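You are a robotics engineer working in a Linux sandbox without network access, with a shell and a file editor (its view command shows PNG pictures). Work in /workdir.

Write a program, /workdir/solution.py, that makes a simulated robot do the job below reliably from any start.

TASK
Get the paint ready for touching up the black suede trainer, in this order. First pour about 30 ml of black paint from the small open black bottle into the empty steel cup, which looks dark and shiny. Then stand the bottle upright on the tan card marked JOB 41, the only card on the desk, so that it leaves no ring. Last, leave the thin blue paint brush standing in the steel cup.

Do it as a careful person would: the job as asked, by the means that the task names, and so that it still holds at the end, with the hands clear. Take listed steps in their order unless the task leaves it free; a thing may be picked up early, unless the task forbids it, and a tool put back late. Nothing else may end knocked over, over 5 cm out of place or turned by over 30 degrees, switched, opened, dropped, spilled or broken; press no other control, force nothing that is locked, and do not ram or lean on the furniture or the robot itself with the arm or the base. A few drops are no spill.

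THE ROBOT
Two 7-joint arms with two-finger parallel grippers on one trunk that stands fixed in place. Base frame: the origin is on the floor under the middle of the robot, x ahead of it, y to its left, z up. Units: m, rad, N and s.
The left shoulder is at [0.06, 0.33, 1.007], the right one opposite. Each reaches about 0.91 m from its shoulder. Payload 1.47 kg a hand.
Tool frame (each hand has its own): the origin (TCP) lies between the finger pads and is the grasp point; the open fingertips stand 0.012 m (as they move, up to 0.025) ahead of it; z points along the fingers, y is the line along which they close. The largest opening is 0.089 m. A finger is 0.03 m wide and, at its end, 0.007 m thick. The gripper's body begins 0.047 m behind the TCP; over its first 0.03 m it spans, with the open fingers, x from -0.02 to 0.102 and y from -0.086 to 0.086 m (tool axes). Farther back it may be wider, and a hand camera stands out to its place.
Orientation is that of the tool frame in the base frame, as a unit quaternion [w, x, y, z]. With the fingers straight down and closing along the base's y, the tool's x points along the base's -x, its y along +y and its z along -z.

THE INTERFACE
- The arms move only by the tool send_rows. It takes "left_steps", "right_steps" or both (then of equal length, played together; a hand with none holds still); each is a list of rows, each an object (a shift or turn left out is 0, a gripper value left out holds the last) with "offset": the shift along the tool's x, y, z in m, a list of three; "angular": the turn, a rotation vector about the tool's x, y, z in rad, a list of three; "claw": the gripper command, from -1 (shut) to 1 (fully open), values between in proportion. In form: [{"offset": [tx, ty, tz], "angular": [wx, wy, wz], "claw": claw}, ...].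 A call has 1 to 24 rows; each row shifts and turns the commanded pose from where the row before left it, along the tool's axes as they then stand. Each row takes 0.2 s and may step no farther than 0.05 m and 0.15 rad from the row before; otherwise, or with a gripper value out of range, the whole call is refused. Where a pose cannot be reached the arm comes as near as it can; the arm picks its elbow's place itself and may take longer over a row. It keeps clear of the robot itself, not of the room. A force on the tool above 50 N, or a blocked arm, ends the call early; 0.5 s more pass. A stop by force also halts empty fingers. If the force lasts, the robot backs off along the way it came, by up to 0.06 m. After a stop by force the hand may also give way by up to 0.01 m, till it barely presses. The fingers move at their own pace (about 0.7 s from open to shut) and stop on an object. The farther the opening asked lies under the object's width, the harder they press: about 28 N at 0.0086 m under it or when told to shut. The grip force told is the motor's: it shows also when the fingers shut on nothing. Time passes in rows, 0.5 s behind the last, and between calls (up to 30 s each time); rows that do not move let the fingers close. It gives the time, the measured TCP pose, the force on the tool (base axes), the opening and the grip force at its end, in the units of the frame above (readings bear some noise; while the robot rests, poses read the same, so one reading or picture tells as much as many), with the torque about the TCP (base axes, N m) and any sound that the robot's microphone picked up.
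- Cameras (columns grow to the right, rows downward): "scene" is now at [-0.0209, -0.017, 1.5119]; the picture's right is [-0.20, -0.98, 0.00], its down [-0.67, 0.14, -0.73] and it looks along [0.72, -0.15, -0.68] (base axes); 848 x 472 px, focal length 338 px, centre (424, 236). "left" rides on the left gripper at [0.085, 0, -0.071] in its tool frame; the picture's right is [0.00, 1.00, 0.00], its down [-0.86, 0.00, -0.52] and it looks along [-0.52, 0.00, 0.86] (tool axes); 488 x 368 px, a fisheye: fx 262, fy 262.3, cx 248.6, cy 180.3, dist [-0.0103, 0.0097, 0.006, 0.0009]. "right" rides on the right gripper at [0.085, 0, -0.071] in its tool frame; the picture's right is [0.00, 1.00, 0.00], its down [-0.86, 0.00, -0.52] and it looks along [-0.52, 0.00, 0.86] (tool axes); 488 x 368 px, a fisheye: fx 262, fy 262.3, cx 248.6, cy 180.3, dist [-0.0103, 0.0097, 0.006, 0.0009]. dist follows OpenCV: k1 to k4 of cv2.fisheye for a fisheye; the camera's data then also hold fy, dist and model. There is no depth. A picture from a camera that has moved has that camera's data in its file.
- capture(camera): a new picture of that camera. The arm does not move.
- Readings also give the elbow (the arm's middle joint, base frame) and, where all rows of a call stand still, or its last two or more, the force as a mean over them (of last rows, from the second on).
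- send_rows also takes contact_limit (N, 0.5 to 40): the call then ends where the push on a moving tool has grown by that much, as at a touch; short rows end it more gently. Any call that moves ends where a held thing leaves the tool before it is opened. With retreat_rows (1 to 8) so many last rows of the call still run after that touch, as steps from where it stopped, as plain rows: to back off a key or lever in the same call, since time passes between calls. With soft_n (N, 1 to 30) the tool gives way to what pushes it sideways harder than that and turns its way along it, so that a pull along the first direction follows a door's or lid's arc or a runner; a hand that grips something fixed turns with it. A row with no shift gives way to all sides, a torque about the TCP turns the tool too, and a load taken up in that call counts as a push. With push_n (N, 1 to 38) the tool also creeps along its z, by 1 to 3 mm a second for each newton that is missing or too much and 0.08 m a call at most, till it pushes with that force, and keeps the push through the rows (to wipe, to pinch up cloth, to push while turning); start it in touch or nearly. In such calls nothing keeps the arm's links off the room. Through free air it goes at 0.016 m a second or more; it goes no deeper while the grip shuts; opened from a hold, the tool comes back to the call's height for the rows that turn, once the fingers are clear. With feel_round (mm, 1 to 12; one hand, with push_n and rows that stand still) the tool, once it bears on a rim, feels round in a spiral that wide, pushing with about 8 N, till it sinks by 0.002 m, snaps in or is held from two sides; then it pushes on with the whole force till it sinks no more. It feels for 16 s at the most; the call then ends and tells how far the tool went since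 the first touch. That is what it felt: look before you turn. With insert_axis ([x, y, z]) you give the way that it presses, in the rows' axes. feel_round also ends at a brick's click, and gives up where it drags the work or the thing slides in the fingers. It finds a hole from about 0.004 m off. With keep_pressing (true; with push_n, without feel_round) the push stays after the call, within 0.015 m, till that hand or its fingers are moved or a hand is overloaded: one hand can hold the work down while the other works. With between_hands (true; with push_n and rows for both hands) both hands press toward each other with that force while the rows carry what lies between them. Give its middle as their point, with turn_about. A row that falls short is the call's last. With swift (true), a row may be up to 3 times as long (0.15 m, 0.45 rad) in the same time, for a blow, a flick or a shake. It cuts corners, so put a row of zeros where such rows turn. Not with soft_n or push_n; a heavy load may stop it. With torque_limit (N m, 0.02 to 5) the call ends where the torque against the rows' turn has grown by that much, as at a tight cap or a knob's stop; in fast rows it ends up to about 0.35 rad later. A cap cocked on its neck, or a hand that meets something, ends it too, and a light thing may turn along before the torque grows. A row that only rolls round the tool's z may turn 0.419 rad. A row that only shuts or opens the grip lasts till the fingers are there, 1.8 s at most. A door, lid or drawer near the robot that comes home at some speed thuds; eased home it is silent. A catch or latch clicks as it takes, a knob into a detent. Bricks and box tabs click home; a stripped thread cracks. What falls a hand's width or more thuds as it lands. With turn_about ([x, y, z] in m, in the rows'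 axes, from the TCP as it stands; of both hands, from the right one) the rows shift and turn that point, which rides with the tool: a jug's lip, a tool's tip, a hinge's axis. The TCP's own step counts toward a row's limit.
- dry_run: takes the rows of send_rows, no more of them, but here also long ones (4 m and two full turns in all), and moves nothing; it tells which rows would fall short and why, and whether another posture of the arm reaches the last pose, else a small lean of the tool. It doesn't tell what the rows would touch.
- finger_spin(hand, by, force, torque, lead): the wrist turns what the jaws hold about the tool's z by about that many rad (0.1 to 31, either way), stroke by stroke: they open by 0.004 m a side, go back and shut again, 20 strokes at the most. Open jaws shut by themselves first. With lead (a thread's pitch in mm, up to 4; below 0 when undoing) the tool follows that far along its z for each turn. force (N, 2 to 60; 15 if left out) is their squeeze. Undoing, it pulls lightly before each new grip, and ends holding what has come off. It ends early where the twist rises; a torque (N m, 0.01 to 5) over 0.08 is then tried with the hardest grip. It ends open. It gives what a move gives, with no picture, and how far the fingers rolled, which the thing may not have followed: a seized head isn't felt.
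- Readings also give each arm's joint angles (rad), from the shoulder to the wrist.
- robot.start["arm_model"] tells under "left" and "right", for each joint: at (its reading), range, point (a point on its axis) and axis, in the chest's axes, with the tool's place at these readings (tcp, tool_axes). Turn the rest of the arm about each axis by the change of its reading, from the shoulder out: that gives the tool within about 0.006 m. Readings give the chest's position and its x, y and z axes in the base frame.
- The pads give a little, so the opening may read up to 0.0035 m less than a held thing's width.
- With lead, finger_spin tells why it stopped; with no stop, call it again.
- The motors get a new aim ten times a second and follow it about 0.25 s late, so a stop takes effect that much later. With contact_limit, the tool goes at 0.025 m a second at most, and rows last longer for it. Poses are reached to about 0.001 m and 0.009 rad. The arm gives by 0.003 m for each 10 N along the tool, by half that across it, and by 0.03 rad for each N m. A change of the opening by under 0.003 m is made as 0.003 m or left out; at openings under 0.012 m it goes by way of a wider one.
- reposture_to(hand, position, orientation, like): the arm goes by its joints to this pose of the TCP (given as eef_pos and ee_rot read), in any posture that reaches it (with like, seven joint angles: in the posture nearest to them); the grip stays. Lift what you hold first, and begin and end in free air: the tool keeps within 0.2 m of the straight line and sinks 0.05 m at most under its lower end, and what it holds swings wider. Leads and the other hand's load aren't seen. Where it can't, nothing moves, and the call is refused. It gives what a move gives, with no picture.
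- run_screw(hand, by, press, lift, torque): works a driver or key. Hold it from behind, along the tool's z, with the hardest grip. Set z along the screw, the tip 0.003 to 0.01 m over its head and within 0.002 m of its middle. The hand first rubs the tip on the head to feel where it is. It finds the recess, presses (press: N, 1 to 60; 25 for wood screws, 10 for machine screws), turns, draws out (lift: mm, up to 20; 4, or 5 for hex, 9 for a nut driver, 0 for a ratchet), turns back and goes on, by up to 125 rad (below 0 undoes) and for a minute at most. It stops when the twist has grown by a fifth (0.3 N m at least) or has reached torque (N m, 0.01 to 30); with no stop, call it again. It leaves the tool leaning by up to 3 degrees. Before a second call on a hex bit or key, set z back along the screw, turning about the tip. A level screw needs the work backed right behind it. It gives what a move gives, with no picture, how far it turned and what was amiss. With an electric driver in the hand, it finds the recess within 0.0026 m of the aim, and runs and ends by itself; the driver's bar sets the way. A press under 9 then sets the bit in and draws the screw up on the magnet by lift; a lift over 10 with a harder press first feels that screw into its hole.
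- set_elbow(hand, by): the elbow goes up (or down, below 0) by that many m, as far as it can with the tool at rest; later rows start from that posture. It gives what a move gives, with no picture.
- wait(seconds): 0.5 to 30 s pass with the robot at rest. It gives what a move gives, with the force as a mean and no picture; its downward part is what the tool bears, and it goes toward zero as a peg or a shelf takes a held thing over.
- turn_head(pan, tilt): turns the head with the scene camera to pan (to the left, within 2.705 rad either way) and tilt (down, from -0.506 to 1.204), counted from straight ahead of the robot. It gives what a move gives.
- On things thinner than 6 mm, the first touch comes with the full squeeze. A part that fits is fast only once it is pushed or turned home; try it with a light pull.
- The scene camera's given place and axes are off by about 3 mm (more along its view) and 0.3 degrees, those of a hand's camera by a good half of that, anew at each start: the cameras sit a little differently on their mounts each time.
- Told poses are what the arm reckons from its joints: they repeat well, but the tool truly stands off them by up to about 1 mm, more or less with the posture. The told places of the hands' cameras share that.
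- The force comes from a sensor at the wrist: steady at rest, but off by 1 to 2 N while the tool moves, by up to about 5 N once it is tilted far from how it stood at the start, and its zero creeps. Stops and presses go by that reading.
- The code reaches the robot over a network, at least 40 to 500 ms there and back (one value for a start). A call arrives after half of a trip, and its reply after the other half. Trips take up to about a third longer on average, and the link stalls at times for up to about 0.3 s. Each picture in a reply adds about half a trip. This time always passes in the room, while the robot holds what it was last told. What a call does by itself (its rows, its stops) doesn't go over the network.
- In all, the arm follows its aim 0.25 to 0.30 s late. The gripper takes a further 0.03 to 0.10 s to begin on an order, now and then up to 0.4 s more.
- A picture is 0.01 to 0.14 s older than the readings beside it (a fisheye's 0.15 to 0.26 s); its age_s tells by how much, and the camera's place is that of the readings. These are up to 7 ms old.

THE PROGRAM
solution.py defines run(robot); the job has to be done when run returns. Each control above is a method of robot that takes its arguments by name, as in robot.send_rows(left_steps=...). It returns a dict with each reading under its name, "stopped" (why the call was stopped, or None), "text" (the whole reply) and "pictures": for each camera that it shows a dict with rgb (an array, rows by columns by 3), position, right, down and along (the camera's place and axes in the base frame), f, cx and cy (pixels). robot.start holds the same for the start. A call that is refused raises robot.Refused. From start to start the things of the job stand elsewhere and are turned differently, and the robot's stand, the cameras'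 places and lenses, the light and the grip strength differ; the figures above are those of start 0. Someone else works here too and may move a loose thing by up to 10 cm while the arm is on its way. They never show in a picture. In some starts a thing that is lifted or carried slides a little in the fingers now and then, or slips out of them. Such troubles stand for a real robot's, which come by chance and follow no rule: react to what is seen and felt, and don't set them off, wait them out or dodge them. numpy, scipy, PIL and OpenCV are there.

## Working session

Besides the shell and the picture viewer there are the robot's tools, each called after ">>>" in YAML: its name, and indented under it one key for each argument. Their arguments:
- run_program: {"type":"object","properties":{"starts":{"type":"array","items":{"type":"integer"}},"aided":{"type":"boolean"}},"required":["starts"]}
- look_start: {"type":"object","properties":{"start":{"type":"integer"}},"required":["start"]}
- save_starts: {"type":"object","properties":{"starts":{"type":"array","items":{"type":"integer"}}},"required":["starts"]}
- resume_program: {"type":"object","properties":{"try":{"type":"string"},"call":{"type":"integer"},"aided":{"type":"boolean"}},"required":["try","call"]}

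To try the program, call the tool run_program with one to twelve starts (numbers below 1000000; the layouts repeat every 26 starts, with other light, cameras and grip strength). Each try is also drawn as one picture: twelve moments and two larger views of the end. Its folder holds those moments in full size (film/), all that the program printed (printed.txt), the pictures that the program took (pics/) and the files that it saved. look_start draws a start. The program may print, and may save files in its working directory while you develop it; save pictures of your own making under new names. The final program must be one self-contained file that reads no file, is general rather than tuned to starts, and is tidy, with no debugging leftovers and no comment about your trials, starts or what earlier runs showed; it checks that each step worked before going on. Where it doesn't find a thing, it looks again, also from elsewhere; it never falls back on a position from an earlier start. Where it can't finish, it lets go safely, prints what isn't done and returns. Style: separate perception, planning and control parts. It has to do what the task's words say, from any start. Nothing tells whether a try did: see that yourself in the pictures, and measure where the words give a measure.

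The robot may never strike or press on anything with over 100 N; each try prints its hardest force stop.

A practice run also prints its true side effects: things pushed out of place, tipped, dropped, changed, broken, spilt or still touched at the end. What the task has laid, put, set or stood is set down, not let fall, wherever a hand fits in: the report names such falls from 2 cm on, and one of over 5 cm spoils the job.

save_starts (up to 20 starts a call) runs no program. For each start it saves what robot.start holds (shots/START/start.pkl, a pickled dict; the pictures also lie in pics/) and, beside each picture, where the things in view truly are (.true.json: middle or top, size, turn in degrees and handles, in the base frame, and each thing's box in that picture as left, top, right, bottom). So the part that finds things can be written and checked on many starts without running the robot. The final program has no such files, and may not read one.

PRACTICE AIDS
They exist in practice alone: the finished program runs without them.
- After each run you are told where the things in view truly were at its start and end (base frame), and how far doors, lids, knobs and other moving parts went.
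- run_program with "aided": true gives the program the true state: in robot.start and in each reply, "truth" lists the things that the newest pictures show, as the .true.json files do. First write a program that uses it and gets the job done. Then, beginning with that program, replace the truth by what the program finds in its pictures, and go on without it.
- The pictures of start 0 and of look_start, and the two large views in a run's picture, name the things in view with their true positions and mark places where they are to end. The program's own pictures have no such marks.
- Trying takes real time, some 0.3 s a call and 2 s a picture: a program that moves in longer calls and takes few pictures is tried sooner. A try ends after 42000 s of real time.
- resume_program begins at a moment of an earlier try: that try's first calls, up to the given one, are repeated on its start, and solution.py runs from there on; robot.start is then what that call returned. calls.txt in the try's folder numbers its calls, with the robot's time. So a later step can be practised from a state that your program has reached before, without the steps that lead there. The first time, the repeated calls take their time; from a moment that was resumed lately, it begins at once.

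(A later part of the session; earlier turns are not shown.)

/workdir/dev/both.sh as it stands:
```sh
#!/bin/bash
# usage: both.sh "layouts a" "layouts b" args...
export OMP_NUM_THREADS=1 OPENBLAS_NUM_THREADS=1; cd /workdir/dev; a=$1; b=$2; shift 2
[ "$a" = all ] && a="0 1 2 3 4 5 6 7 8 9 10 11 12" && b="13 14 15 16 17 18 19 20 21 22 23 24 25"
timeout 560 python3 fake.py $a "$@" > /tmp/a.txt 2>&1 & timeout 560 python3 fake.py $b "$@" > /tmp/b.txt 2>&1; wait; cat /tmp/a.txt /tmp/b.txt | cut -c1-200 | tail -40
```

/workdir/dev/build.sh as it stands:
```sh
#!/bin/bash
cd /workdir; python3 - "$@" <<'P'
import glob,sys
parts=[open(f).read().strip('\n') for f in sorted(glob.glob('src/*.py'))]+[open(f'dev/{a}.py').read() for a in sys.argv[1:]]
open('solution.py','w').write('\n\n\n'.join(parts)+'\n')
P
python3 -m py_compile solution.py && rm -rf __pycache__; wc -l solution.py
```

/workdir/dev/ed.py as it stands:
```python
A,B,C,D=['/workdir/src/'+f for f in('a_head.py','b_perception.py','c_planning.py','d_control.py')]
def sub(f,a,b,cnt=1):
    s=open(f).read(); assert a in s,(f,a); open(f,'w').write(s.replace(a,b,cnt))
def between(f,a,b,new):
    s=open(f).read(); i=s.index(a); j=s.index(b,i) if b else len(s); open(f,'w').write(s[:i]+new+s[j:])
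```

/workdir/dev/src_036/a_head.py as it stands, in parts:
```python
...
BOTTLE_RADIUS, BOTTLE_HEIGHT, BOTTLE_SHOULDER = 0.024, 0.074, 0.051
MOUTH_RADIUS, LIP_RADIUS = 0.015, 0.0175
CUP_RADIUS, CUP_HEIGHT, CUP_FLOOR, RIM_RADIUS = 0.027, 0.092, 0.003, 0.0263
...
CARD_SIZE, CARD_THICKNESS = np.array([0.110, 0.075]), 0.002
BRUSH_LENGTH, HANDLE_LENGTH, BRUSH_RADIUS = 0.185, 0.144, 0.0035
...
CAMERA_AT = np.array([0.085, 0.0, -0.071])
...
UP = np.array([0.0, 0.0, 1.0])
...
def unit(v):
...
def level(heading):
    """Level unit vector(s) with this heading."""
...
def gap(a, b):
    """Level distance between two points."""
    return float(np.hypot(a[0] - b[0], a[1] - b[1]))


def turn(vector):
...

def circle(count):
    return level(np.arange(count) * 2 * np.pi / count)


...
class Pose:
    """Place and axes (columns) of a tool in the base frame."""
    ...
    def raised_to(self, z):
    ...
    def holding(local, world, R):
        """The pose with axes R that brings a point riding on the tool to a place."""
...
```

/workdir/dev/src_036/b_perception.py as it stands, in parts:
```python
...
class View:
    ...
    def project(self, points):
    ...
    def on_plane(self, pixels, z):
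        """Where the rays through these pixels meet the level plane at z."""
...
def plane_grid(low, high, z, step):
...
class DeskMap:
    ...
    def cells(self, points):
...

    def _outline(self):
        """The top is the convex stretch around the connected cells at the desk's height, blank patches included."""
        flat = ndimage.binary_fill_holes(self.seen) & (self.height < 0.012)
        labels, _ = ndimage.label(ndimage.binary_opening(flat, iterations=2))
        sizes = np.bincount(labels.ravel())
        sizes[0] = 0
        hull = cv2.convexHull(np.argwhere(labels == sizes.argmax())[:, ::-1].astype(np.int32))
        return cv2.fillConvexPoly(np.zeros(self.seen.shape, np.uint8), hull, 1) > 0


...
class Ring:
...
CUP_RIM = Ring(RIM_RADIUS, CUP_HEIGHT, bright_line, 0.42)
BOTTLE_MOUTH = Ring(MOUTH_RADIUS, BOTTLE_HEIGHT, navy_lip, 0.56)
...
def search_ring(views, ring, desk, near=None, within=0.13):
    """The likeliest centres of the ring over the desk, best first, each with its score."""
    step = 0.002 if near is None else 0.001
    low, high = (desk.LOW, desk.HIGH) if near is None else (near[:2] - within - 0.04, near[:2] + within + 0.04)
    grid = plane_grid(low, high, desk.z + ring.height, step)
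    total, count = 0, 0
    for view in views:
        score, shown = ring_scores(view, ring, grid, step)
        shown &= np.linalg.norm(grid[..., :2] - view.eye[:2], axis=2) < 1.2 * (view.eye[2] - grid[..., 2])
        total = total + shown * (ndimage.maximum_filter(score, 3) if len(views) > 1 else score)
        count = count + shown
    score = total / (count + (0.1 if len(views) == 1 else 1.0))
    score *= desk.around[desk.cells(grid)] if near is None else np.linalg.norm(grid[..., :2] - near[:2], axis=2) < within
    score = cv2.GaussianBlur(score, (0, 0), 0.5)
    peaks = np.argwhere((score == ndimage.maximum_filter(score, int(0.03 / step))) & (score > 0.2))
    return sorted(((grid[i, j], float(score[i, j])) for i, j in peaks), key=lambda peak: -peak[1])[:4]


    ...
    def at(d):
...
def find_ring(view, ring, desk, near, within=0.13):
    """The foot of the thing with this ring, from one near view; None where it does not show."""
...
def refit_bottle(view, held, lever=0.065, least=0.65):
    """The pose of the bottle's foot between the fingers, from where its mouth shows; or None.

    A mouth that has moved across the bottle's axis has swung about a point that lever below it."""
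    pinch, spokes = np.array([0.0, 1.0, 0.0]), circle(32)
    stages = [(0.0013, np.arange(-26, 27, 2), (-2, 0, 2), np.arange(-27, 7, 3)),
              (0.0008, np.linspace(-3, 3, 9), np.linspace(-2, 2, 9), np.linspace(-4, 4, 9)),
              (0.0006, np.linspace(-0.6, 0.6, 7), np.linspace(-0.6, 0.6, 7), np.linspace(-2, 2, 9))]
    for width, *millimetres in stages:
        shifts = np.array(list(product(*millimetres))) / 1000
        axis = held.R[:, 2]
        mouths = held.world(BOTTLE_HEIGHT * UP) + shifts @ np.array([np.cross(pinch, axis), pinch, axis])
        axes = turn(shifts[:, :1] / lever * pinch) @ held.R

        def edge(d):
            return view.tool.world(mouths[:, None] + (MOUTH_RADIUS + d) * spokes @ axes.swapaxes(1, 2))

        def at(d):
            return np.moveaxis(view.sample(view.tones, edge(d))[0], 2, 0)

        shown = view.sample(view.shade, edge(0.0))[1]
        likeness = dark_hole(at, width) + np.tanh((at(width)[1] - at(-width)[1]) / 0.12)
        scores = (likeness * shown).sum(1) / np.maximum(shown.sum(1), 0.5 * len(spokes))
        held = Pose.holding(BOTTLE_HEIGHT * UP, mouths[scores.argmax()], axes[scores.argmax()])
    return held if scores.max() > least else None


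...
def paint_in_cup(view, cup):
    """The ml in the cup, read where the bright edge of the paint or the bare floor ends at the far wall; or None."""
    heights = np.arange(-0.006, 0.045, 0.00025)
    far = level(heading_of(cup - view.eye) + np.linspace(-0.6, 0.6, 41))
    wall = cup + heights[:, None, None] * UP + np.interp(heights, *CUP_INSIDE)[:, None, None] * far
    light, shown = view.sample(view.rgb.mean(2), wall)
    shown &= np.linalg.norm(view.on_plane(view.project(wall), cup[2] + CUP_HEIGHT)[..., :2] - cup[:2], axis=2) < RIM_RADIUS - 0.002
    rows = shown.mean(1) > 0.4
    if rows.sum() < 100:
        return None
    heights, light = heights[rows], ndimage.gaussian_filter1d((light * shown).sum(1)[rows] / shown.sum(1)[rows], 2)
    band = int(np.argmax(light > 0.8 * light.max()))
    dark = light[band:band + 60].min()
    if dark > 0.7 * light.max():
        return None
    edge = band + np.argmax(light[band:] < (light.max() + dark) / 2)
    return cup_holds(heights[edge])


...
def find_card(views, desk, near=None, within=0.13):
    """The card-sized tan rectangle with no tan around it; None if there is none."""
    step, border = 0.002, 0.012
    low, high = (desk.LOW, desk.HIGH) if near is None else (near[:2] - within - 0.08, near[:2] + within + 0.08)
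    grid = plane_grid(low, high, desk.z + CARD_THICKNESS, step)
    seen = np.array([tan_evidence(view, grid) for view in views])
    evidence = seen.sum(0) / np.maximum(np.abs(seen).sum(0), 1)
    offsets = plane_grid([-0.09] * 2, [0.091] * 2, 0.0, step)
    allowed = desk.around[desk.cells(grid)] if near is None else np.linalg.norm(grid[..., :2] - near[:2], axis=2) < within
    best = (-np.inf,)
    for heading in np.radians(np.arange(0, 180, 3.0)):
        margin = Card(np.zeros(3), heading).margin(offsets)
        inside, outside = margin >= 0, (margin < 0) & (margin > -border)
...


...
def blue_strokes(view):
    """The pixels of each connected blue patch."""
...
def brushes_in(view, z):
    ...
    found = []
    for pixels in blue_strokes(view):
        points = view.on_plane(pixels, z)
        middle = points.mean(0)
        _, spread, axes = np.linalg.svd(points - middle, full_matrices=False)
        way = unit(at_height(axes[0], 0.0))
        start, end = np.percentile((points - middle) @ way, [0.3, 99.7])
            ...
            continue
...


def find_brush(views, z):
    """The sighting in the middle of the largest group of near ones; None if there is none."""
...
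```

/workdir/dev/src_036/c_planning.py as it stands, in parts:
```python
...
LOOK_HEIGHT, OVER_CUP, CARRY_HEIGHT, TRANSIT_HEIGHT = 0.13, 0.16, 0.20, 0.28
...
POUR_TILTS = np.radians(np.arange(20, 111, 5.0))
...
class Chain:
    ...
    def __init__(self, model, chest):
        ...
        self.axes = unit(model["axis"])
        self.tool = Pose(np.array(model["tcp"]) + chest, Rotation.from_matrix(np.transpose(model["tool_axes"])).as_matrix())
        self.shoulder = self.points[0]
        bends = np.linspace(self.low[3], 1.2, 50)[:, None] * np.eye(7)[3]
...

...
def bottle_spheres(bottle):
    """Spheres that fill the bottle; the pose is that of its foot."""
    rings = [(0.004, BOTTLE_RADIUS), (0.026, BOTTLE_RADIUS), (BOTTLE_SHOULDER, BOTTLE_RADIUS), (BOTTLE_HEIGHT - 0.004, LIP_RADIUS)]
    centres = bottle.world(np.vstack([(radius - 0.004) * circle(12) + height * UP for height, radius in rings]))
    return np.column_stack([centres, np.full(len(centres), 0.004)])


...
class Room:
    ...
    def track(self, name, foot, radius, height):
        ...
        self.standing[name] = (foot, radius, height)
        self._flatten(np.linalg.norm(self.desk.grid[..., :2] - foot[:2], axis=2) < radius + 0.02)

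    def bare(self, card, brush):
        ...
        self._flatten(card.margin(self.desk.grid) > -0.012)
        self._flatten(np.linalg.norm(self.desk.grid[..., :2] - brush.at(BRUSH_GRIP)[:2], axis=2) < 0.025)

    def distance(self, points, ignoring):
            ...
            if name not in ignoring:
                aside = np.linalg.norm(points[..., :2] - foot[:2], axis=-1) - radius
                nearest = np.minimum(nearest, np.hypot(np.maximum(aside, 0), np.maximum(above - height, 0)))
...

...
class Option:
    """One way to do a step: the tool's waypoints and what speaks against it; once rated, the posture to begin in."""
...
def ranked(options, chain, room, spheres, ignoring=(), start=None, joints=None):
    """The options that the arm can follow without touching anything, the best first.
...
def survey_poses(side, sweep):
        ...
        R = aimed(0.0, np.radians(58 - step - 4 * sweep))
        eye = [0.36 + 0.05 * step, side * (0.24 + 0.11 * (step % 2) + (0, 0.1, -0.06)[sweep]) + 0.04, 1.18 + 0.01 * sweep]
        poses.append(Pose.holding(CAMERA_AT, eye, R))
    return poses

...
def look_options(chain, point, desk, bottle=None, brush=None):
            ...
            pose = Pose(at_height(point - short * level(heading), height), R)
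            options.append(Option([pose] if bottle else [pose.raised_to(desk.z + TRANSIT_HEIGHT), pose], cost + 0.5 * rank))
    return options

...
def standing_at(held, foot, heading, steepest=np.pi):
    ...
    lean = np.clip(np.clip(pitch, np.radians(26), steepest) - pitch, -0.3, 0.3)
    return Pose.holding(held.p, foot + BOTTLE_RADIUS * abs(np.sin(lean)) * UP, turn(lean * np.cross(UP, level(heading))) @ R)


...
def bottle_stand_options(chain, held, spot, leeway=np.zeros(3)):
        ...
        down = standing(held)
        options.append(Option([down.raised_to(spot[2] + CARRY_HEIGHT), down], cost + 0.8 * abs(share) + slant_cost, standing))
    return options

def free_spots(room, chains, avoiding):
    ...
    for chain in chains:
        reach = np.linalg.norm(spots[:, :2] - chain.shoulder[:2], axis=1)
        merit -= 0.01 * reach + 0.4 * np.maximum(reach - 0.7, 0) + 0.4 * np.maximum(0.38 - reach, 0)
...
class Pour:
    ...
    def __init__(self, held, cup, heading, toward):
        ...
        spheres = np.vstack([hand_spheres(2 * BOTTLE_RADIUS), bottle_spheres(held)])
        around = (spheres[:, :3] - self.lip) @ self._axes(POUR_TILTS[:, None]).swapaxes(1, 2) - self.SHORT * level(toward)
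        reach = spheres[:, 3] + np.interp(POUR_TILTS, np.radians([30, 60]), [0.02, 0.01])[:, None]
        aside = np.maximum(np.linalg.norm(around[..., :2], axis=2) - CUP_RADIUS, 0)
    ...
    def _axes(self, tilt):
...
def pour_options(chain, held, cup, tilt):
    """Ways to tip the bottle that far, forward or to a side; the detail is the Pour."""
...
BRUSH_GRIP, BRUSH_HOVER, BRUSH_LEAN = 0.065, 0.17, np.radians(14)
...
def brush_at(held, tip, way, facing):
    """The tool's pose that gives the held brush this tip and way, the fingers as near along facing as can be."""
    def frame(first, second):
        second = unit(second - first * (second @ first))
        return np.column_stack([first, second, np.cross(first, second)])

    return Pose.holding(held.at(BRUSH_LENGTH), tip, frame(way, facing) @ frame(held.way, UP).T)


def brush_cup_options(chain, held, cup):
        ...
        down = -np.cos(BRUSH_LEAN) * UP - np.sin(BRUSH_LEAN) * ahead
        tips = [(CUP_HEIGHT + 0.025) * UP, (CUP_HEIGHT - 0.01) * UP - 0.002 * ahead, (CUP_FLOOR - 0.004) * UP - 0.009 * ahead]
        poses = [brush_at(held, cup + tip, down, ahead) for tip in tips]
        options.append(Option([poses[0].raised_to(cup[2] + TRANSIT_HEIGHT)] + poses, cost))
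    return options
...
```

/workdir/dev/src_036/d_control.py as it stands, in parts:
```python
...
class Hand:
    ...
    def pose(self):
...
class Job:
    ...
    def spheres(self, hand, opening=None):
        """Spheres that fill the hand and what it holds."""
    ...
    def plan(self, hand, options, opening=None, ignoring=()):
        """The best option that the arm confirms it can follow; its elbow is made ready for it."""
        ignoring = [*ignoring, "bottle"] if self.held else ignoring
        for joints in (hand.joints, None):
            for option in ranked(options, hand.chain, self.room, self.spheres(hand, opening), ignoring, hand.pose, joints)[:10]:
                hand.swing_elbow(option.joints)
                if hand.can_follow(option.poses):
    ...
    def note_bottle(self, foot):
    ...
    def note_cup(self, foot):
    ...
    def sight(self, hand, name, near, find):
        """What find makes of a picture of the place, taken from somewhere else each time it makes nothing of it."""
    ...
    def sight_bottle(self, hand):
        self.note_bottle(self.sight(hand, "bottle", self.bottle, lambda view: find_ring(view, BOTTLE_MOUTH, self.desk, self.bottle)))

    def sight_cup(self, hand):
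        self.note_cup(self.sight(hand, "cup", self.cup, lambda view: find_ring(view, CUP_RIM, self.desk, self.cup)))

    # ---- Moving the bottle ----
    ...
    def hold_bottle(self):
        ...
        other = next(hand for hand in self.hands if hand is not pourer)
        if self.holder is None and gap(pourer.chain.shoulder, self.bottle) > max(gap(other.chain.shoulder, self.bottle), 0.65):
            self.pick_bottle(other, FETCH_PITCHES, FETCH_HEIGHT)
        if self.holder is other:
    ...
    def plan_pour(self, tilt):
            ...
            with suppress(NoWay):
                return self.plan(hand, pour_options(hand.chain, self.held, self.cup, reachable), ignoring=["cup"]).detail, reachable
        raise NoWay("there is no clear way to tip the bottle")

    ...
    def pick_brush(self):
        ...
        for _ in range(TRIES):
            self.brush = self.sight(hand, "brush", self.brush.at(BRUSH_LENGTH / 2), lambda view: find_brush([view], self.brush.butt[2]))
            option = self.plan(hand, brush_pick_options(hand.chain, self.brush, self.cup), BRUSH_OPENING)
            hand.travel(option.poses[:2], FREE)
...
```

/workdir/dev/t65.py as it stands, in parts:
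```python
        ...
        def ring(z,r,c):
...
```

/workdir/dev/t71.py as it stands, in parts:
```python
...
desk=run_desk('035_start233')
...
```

```bash
cd /workdir/dev; cat > e81.py <<'E'
from ed import *
sub(A,'''    """Level distance between two points."""
    return float(np.hypot(a[0] - b[0], a[1] - b[1]))
''','''    """Level distance between two points, or between each of many points and one."""
    return np.linalg.norm(a[..., :2] - b[..., :2], axis=-1)
''')
sub(B,'''    def _outline(self):
''','''    def search_area(self, near, within, border, height, step):
        """A flat grid at this height over the whole desk or near a place, and its cells where a thing may stand."""
        if near is None:
            grid = plane_grid(self.LOW, self.HIGH, self.z + height, step)
            return grid, self.around[self.cells(grid)]
        grid = plane_grid(near - within - border, near + within + border, self.z + height, step)
        return grid, gap(grid, near) < within

    def _outline(self):
''')
sub(B,'''    low, high = (desk.LOW, desk.HIGH) if near is None else (near[:2] - within - 0.04, near[:2] + within + 0.04)
    grid = plane_grid(low, high, desk.z + ring.height, step)
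''','''    grid, allowed = desk.search_area(near, within, 0.04, ring.height, step)
''')
sub(B,'np.linalg.norm(grid[..., :2] - view.eye[:2], axis=2) < 1.2','gap(grid, view.eye) < 1.2')
sub(B,'''    score = total / (count + (0.1 if len(views) == 1 else 1.0))
    score *= desk.around[desk.cells(grid)] if near is None else np.linalg.norm(grid[..., :2] - near[:2], axis=2) < within
    score = cv2.GaussianBlur(score, (0, 0), 0.5)
''','''    score = cv2.GaussianBlur(allowed * total / (count + (0.1 if len(views) == 1 else 1.0)), (0, 0), 0.5)
''')
sub(B,'np.linalg.norm(view.on_plane(view.project(wall), cup[2] + CUP_HEIGHT)[..., :2] - cup[:2], axis=2) <','gap(view.on_plane(view.project(wall), cup[2] + CUP_HEIGHT), cup) <')
sub(B,'''    low, high = (desk.LOW, desk.HIGH) if near is None else (near[:2] - within - 0.08, near[:2] + within + 0.08)
    grid = plane_grid(low, high, desk.z + CARD_THICKNESS, step)
''','''    grid, allowed = desk.search_area(near, within, 0.08, CARD_THICKNESS, step)
''')
sub(B,'''    allowed = desk.around[desk.cells(grid)] if near is None else np.linalg.norm(grid[..., :2] - near[:2], axis=2) < within
''','')
sub(B,'''    for pixels in blue_strokes(view):
        aside = np.linalg.norm(view.on_plane(pixels, cup[2] + CUP_HEIGHT)[:, :2] - cup[:2], axis=1)
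        if np.sum(aside < RIM_RADIUS - 0.003) >= 8:
            return True
    return False''','''    return any(np.sum(gap(view.on_plane(pixels, cup[2] + CUP_HEIGHT), cup) < RIM_RADIUS - 0.003) >= 8
               for pixels in blue_strokes(view))''')
sub(C,'''        self.tool = Pose(np.array(model["tcp"]) + chest, Rotation.from_matrix(np.transpose(model["tool_axes"])).as_matrix())
''','''        tool_axes = Rotation.from_matrix(np.transpose(model["tool_axes"])).as_matrix()
        self.tool = Pose(np.array(model["tcp"]) + chest, tool_axes)
''')
sub(C,'''    rings = [(0.004, BOTTLE_RADIUS), (0.026, BOTTLE_RADIUS), (BOTTLE_SHOULDER, BOTTLE_RADIUS), (BOTTLE_HEIGHT - 0.004, LIP_RADIUS)]
''','''    rings = [*product((0.004, 0.026, BOTTLE_SHOULDER), [BOTTLE_RADIUS]), (BOTTLE_HEIGHT - 0.004, LIP_RADIUS)]
''')
sub(C,'np.linalg.norm(self.desk.grid[..., :2] - foot[:2], axis=2) <','gap(self.desk.grid, foot) <')
sub(C,'np.linalg.norm(self.desk.grid[..., :2] - brush.at(BRUSH_GRIP)[:2], axis=2) <','gap(self.desk.grid, brush.at(BRUSH_GRIP)) <')
sub(C,'np.linalg.norm(points[..., :2] - foot[:2], axis=-1) - radius','gap(points, foot) - radius')
sub(C,'np.linalg.norm(spots[:, :2] - chain.shoulder[:2], axis=1)','gap(spots, chain.shoulder)')
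sub(C,'''        eye = [0.36 + 0.05 * step, side * (0.24 + 0.11 * (step % 2) + (0, 0.1, -0.06)[sweep]) + 0.04, 1.18 + 0.01 * sweep]
        poses.append(Pose.holding(CAMERA_AT, eye, R))
''','''        outward = 0.24 + 0.11 * (step % 2) + (0, 0.1, -0.06)[sweep]
        poses.append(Pose.holding(CAMERA_AT, [0.36 + 0.05 * step, side * outward + 0.04, 1.18 + 0.01 * sweep], R))
''')
sub(C,'''            options.append(Option([pose] if bottle else [pose.raised_to(desk.z + TRANSIT_HEIGHT), pose], cost + 0.5 * rank))
''','''            poses = [pose] if bottle else [pose.raised_to(desk.z + TRANSIT_HEIGHT), pose]
            options.append(Option(poses, cost + 0.5 * rank))
''')
sub(A,'''def circle(count):''','''def frame(first, second):
    """Axes (columns): the first along this unit vector, the second as near along the other as can be."""
    second = unit(second - first * (second @ first))
    return np.column_stack([first, second, np.cross(first, second)])


def circle(count):''')
sub(C,'''    axis = held.R[:, 2]
    ahead = unit(UP - axis * axis[2])
    R = np.column_stack([level(heading), np.cross(UP, level(heading)), UP]) @ np.array([ahead, np.cross(axis, ahead), axis])
    return Pose.holding(held.p, foot, R)
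''','''    return Pose.holding(held.p, foot, frame(UP, level(heading)) @ frame(held.R[:, 2], UP).T)
''')
sub(C,'''    def frame(first, second):
        second = unit(second - first * (second @ first))
        return np.column_stack([first, second, np.cross(first, second)])

''','')
sub(C,'''    return Pose.holding(held.p, foot + BOTTLE_RADIUS * abs(np.sin(lean)) * UP, turn(lean * np.cross(UP, level(heading))) @ R)
''','''    leaning = turn(lean * np.cross(UP, level(heading))) @ R
    return Pose.holding(held.p, foot + BOTTLE_RADIUS * abs(np.sin(lean)) * UP, leaning)
''')
sub(C,'''        options.append(Option([down.raised_to(spot[2] + CARRY_HEIGHT), down], cost + 0.8 * abs(share) + slant_cost, standing))
''','''        poses = [down.raised_to(spot[2] + CARRY_HEIGHT), down]
        options.append(Option(poses, cost + 0.8 * abs(share) + slant_cost, standing))
''')
sub(C,'''        around = (spheres[:, :3] - self.lip) @ self._axes(POUR_TILTS[:, None]).swapaxes(1, 2) - self.SHORT * level(toward)
''','''        axes = self._axes(POUR_TILTS[:, None])
        around = (spheres[:, :3] - self.lip) @ axes.swapaxes(1, 2) - self.SHORT * level(toward)
''')
sub(C,'''        tips = [(CUP_HEIGHT + 0.025) * UP, (CUP_HEIGHT - 0.01) * UP - 0.002 * ahead, (CUP_FLOOR - 0.004) * UP - 0.009 * ahead]
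        poses = [brush_at(held, cup + tip, down, ahead) for tip in tips]
''','''        tips = [(CUP_HEIGHT + 0.025, 0.0), (CUP_HEIGHT - 0.01, 0.002), (CUP_FLOOR - 0.004, 0.009)]
        poses = [brush_at(held, cup + height * UP - short * ahead, down, ahead) for height, short in tips]
''')
sub(D,'''        for joints in (hand.joints, None):
            for option in ranked(options, hand.chain, self.room, self.spheres(hand, opening), ignoring, hand.pose, joints)[:10]:
''','''        spheres = self.spheres(hand, opening)
        for joints in (hand.joints, None):
            for option in ranked(options, hand.chain, self.room, spheres, ignoring, hand.pose, joints)[:10]:
''')
sub(D,'''        self.note_bottle(self.sight(hand, "bottle", self.bottle, lambda view: find_ring(view, BOTTLE_MOUTH, self.desk, self.bottle)))
''','''        near = self.bottle
        self.note_bottle(self.sight(hand, "bottle", near, lambda view: find_ring(view, BOTTLE_MOUTH, self.desk, near)))
''')
sub(D,'''        self.note_cup(self.sight(hand, "cup", self.cup, lambda view: find_ring(view, CUP_RIM, self.desk, self.cup)))
''','''        near = self.cup
        self.note_cup(self.sight(hand, "cup", near, lambda view: find_ring(view, CUP_RIM, self.desk, near)))
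''')
sub(D,'''        if self.holder is None and gap(pourer.chain.shoulder, self.bottle) > max(gap(other.chain.shoulder, self.bottle), 0.65):
''','''        too_far = gap(pourer.chain.shoulder, self.bottle) > max(gap(other.chain.shoulder, self.bottle), 0.65)
        if self.holder is None and too_far:
''')
sub(D,'''                return self.plan(hand, pour_options(hand.chain, self.held, self.cup, reachable), ignoring=["cup"]).detail, reachable
''','''                options = pour_options(hand.chain, self.held, self.cup, reachable)
                return self.plan(hand, options, ignoring=["cup"]).detail, reachable
''')
sub(D,'''            self.brush = self.sight(hand, "brush", self.brush.at(BRUSH_LENGTH / 2), lambda view: find_brush([view], self.brush.butt[2]))
''','''            near = self.brush.at(BRUSH_LENGTH / 2)
            self.brush = self.sight(hand, "brush", near, lambda view: find_brush([view], near[2]))
''')
E
python3 e81.py; cd ..; awk 'length>120{print FILENAME":"FNR": "$0}' src/*.py; grep -n "gap(" src/*.py | cut -c1-170; dev/build.sh; cd dev; timeout 100 python3 t71.py | head -30
```

```text
src/a_head.py:61:def gap(a, b):
src/b_perception.py:195:        return grid, gap(grid, near) < within
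src/b_perception.py:271:        shown &= gap(grid, view.eye) < 1.2 * (view.eye[2] - grid[..., 2])
src/b_perception.py:351:    shown &= gap(view.on_plane(view.project(wall), cup[2] + CUP_HEIGHT), cup) < RIM_RADIUS - 0.002
src/b_perception.py:469:    return max(found, key=lambda one: sum(max(0, 0.02 - gap(one.butt, other.butt)) for other in found), default=None)
src/b_perception.py:506:    return any(np.sum(gap(view.on_plane(pixels, cup[2] + CUP_HEIGHT), cup) < RIM_RADIUS - 0.003) >= 8
src/c_planning.py:124:        self._flatten(gap(self.desk.grid, foot) < radius + 0.02)
src/c_planning.py:129:        self._flatten(gap(self.desk.grid, brush.at(BRUSH_GRIP)) < 0.025)
src/c_planning.py:142:                aside = gap(points, foot) - radius
src/c_planning.py:313:        reach = gap(spots, chain.shoulder)
src/d_control.py:201:        return min(self.hands, key=lambda hand: max(gap(hand.chain.shoulder, point) for point in points))
src/d_control.py:218:        sightings = [(all(gap(centre, place) > 0.02 for place in self.refuted), score, centre)
src/d_control.py:258:            options = [other for other in options if gap(other.poses[-1].p, option.poses[-1].p) > 0.04]
src/d_control.py:288:            if gap(foot, grip.p) < 0.015:
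src/d_control.py:392:        too_far = gap(pourer.chain.shoulder, self.bottle) > max(gap(other.chain.shoulder, self.bottle), 0.65)
src/d_control.py:471:        steady = np.linalg.norm(held.turn_to(self.held)) < 0.06 and cup is not None and gap(cup, self.cup) < 0.008
1749 solution.py
29  [ 0.6918 -0.4157  0.7003]
30 E2 None
31 E5 None
32 E8 [ 0.6898 -0.4157  0.7003]
34  [ 0.6888 -0.4156  0.7003]
36  [ 0.6869 -0.4166  0.7003]
38  [ 0.6872 -0.4166  0.7003]
40  [ 0.6869 -0.4166  0.7003]
43  [ 0.687  -0.4171  0.7003]
45  [ 0.6871 -0.4168  0.7003]
47  [ 0.6871 -0.4168  0.7003]
49  [ 0.6867 -0.4168  0.7003]
74  [ 0.6924 -0.4177  0.7003]
79  [ 0.6927 -0.4173  0.7003]
84  [ 0.6922 -0.4168  0.7003]
85 F2 [ 0.6912 -0.4179  0.7003]
86 F5 [ 0.6925 -0.4175  0.7003]
87 F8 [ 0.6928 -0.4175  0.7003]
88 F11 [ 0.692  -0.4168  0.7003]
035_start209 :1.4 E2:1.8 :0.7 :16.5 :28.9 F2:28.9
035_start210 :0.0 E2:0.4 E5:0.0 E8:0.0 E11:0.0 :0.0 :0.0 :21.3 :28.9 F2:27.4 F5:28.9 F8:29.3 F11:28.9
035_start212
035_start217 :0.0 E2:0.0 E5:2.5 E8:0.0 :0.7 :18.7 :29.6 F2:27.4 F5:27.0 F8:30.0
035_start220 :0.0 E2:0.0 E5:0.0 E8:0.4 :0.0 :0.0 :18.3 :23.2 :23.2 :29.3 F2:30.4 F5:29.6 F8:30.0 F11:31.6
035_start221 :0.0 E11:0.0 :0.0 :15.0 :26.2 :27.4 F11:27.4
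035_start228 :None E2:None E5:0.0 E8:0.0 E11:0.0 :0.0 :18.0 :27.0 :29.6 F2:28.1 F5:27.0 F8:29.3 F11:29.3
035_start232 :0.0 E2:0.0 E5:1.4 :0.0 :18.0 :29.3 F2:29.3 F5:27.4 F8:28.5
035_start233 :0.0 E2:None E5:None E8:0.7 :1.8 :1.8 :1.8 :1.4 :2.9 :2.2 :1.8 :1.8 :3.3 :22.1 :28.1 F2:27.4 F5:27.4 F8:28.5 F11:28.5
035_start241 :None E2:None E5:0.0 E8:0.0 E11:0.0 :0.0 :12.0 :26.6 :30.4 F2:30.0 F5:28.5 F8:30.4 F11:30.8
```

```bash
cd /workdir; dev/both.sh all all
```

```text
 0 Done.     ml 31 t 346 cpu 18 el14 l: q2  0.60 q6  0.42 lim 0.23 sw  0.69..1.78 r: q2  0.49 q6  0.29 lim 0.32 sw  0.25..1.75 worst pick_brush 2.0
 1 Done.     ml 32 t 348 cpu 17 el14 l: q2  0.60 q6  0.28 lim 0.23 sw  0.61..2.00 r: q2  0.51 q6  0.54 lim 0.32 sw  0.51..1.75 worst rest -9.0
 2 Done.     ml 32 t 345 cpu 18 el13 l: q2  0.60 q6  0.32 lim 0.22 sw  0.65..2.08 r: q2  0.39 q6  0.41 lim 0.32 sw  0.38..1.75 worst pick_brush 2.1
 3 Done.     ml 33 t 339 cpu 18 el12 l: q2  0.60 q6  0.39 lim 0.23 sw  0.62..1.83 r: q2  0.60 q6  0.40 lim 0.32 sw  0.36..1.75 worst pick_brush 1.7
 4 Done.     ml 31 t 347 cpu 18 el14 l: q2  0.58 q6  0.40 lim 0.23 sw  0.62..1.43 r: q2  0.43 q6  0.29 lim 0.32 sw  0.37..1.87 worst pick_brush 1.3
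 5 Done.     ml 31 t 332 cpu 18 el 9 l: q2  0.60 q6  0.40 lim 0.23 sw  0.59..1.77 r: q2  0.77 q6  0.32 lim 0.32 sw  0.82..1.75 worst pick_brush 2.6
 6 Done.     ml 32 t 343 cpu 19 el12 l: q2  0.59 q6  0.35 lim 0.23 sw  0.63..1.81 r: q2  0.23 q6  0.25 lim 0.26 sw  0.24..1.75 worst pick_brush 2.6
 7 Done.     ml 31 t 343 cpu 18 el14 l: q2  0.60 q6  0.43 lim 0.23 sw  0.69..2.02 r: q2  0.35 q6  0.35 lim 0.32 sw  0.35..1.75 worst pick_brush 2.6
 8 Done.     ml 32 t 343 cpu 19 el12 l: q2  0.60 q6  0.43 lim 0.23 sw  0.69..1.82 r: q2  0.47 q6  0.42 lim 0.32 sw  0.36..1.75 worst pick_brush 2.0
 9 Done.     ml 31 t 340 cpu 19 el13 l: q2  0.60 q6  0.42 lim 0.23 sw  0.69..1.79 r: q2  0.55 q6  0.33 lim 0.32 sw  0.25..1.75 worst pick_brush 1.9
10 Done.     ml 31 t 350 cpu 17 el15 l: q2  0.60 q6  0.46 lim 0.23 sw  0.69..1.73 r: q2  0.53 q6  0.33 lim 0.32 sw  0.40..1.75 worst pick_brush 2.0
11 Done.     ml 33 t 328 cpu 18 el 7 l: q2  0.60 q6  0.41 lim 0.23 sw  0.62..1.71 r: q2  0.50 q6  0.30 lim 0.32 sw  0.50..1.75 worst pick_brush 2.6
12 Done.     ml 32 t 349 cpu 19 el14 l: q2  0.60 q6  0.39 lim 0.23 sw  0.69..1.62 r: q2  0.47 q6  0.38 lim 0.32 sw  0.35..1.80 worst pick_brush 0.7
13 Done.     ml 31 t 343 cpu 18 el12 l: q2  0.60 q6  0.45 lim 0.09 sw  0.69..2.27 r: q2  0.41 q6  0.41 lim 0.32 sw  0.39..1.75 worst pick_brush 1.2
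14 Done.     ml 31 t 345 cpu 16 el14 l: q2  0.60 q6  0.44 lim 0.23 sw  0.69..1.82 r: q2  0.63 q6  0.52 lim 0.25 sw  0.60..1.75 worst pick_brush 2.6
15 Done.     ml 31 t 346 cpu 19 el14 l: q2  0.58 q6  0.41 lim 0.23 sw  0.62..1.43 r: q2  0.38 q6  0.26 lim 0.32 sw  0.37..1.75 worst pick_brush 1.3
16 Done.     ml 32 t 342 cpu 18 el11 l: q2  0.60 q6  0.46 lim 0.23 sw  0.69..1.73 r: q2  0.54 q6  0.29 lim 0.32 sw  0.36..1.75 worst pick_brush 2.0
17 Done.     ml 31 t 343 cpu 18 el14 l: q2  0.60 q6  0.38 lim 0.23 sw  0.62..1.99 r: q2  0.44 q6  0.43 lim 0.31 sw  0.38..1.75 worst pick_brush 2.2
18 Done.     ml 32 t 344 cpu 18 el14 l: q2  0.60 q6  0.43 lim 0.23 sw  0.69..1.76 r: q2  0.46 q6  0.37 lim 0.32 sw  0.35..1.82 worst pick_brush 1.6
19 Done.     ml 32 t 340 cpu 17 el13 l: q2  0.60 q6  0.37 lim 0.23 sw  0.64..1.79 r: q2  0.37 q6  0.41 lim 0.32 sw  0.34..1.75 worst pick_brush 2.6
20 Done.     ml 32 t 340 cpu 19 el12 l: q2  0.60 q6  0.39 lim 0.23 sw  0.66..1.82 r: q2  0.36 q6  0.52 lim 0.20 sw  0.36..1.75 worst stand_on_c 1.8
21 Done.     ml 31 t 343 cpu 19 el13 l: q2  0.60 q6  0.43 lim 0.23 sw  0.69..1.77 r: q2  0.48 q6  0.40 lim 0.32 sw  0.35..1.82 worst pick_brush 1.6
22 Done.     ml 32 t 349 cpu 20 el15 l: q2  0.60 q6  0.44 lim 0.23 sw  0.69..1.73 r: q2  0.61 q6  0.41 lim 0.32 sw  0.38..1.77 worst pick_brush 1.5
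23 Done.     ml 31 t 349 cpu 20 el16 l: q2  0.54 q6  0.35 lim 0.23 sw  0.44..1.89 r: q2  0.43 q6  0.49 lim 0.22 sw  0.41..1.75 worst pick_bottl 1.5
24 Done.     ml 32 t 350 cpu 19 el14 l: q2  0.60 q6  0.39 lim 0.23 sw  0.69..1.76 r: q2  0.39 q6  0.40 lim 0.25 sw  0.34..1.93 worst pick_brush 0.7
25 Done.     ml 33 t 349 cpu 20 el13 l: q2  0.60 q6  0.39 lim 0.23 sw  0.69..1.77 r: q2  0.33 q6  0.33 lim 0.18 sw  0.27..1.75 worst pick_brush 2.0
```

```bash
cd /workdir; grep -n "every row" -r dev/*.py | head -5; grep -rh "every row" runs/0[01]*/printed.txt runs/0[01]*/log.txt 2>/dev/null | head -3 | cut -c1-400; grep -h dry_run runs/035_start209/calls.txt | head -2 | cut -c1-300; ls runs/035_start209
```

```text
dev/fake.py:103:        return {'every row is in reach':1}
dev/solution_011.py:1008:        return "every row is in reach" in reply
dev/solution_022.py:1138:        return "every row is in reach" in reply
dev/t60.py:15:    elif 'every row' in t: rows.append(np.r_[0,feats(*path[-1])])
{'stopped': None, 'text': 'every row is in reach', 'every row is in reach': '', 'pictures': {}}
-68 every row is in reach
-47 every row is in reach
43 88.6 s dry_run
54 113.6 s dry_run
calls.txt
desk.pkl
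film
film.png
log.txt
meta.pkl
pics
printed.txt
solution.py
```

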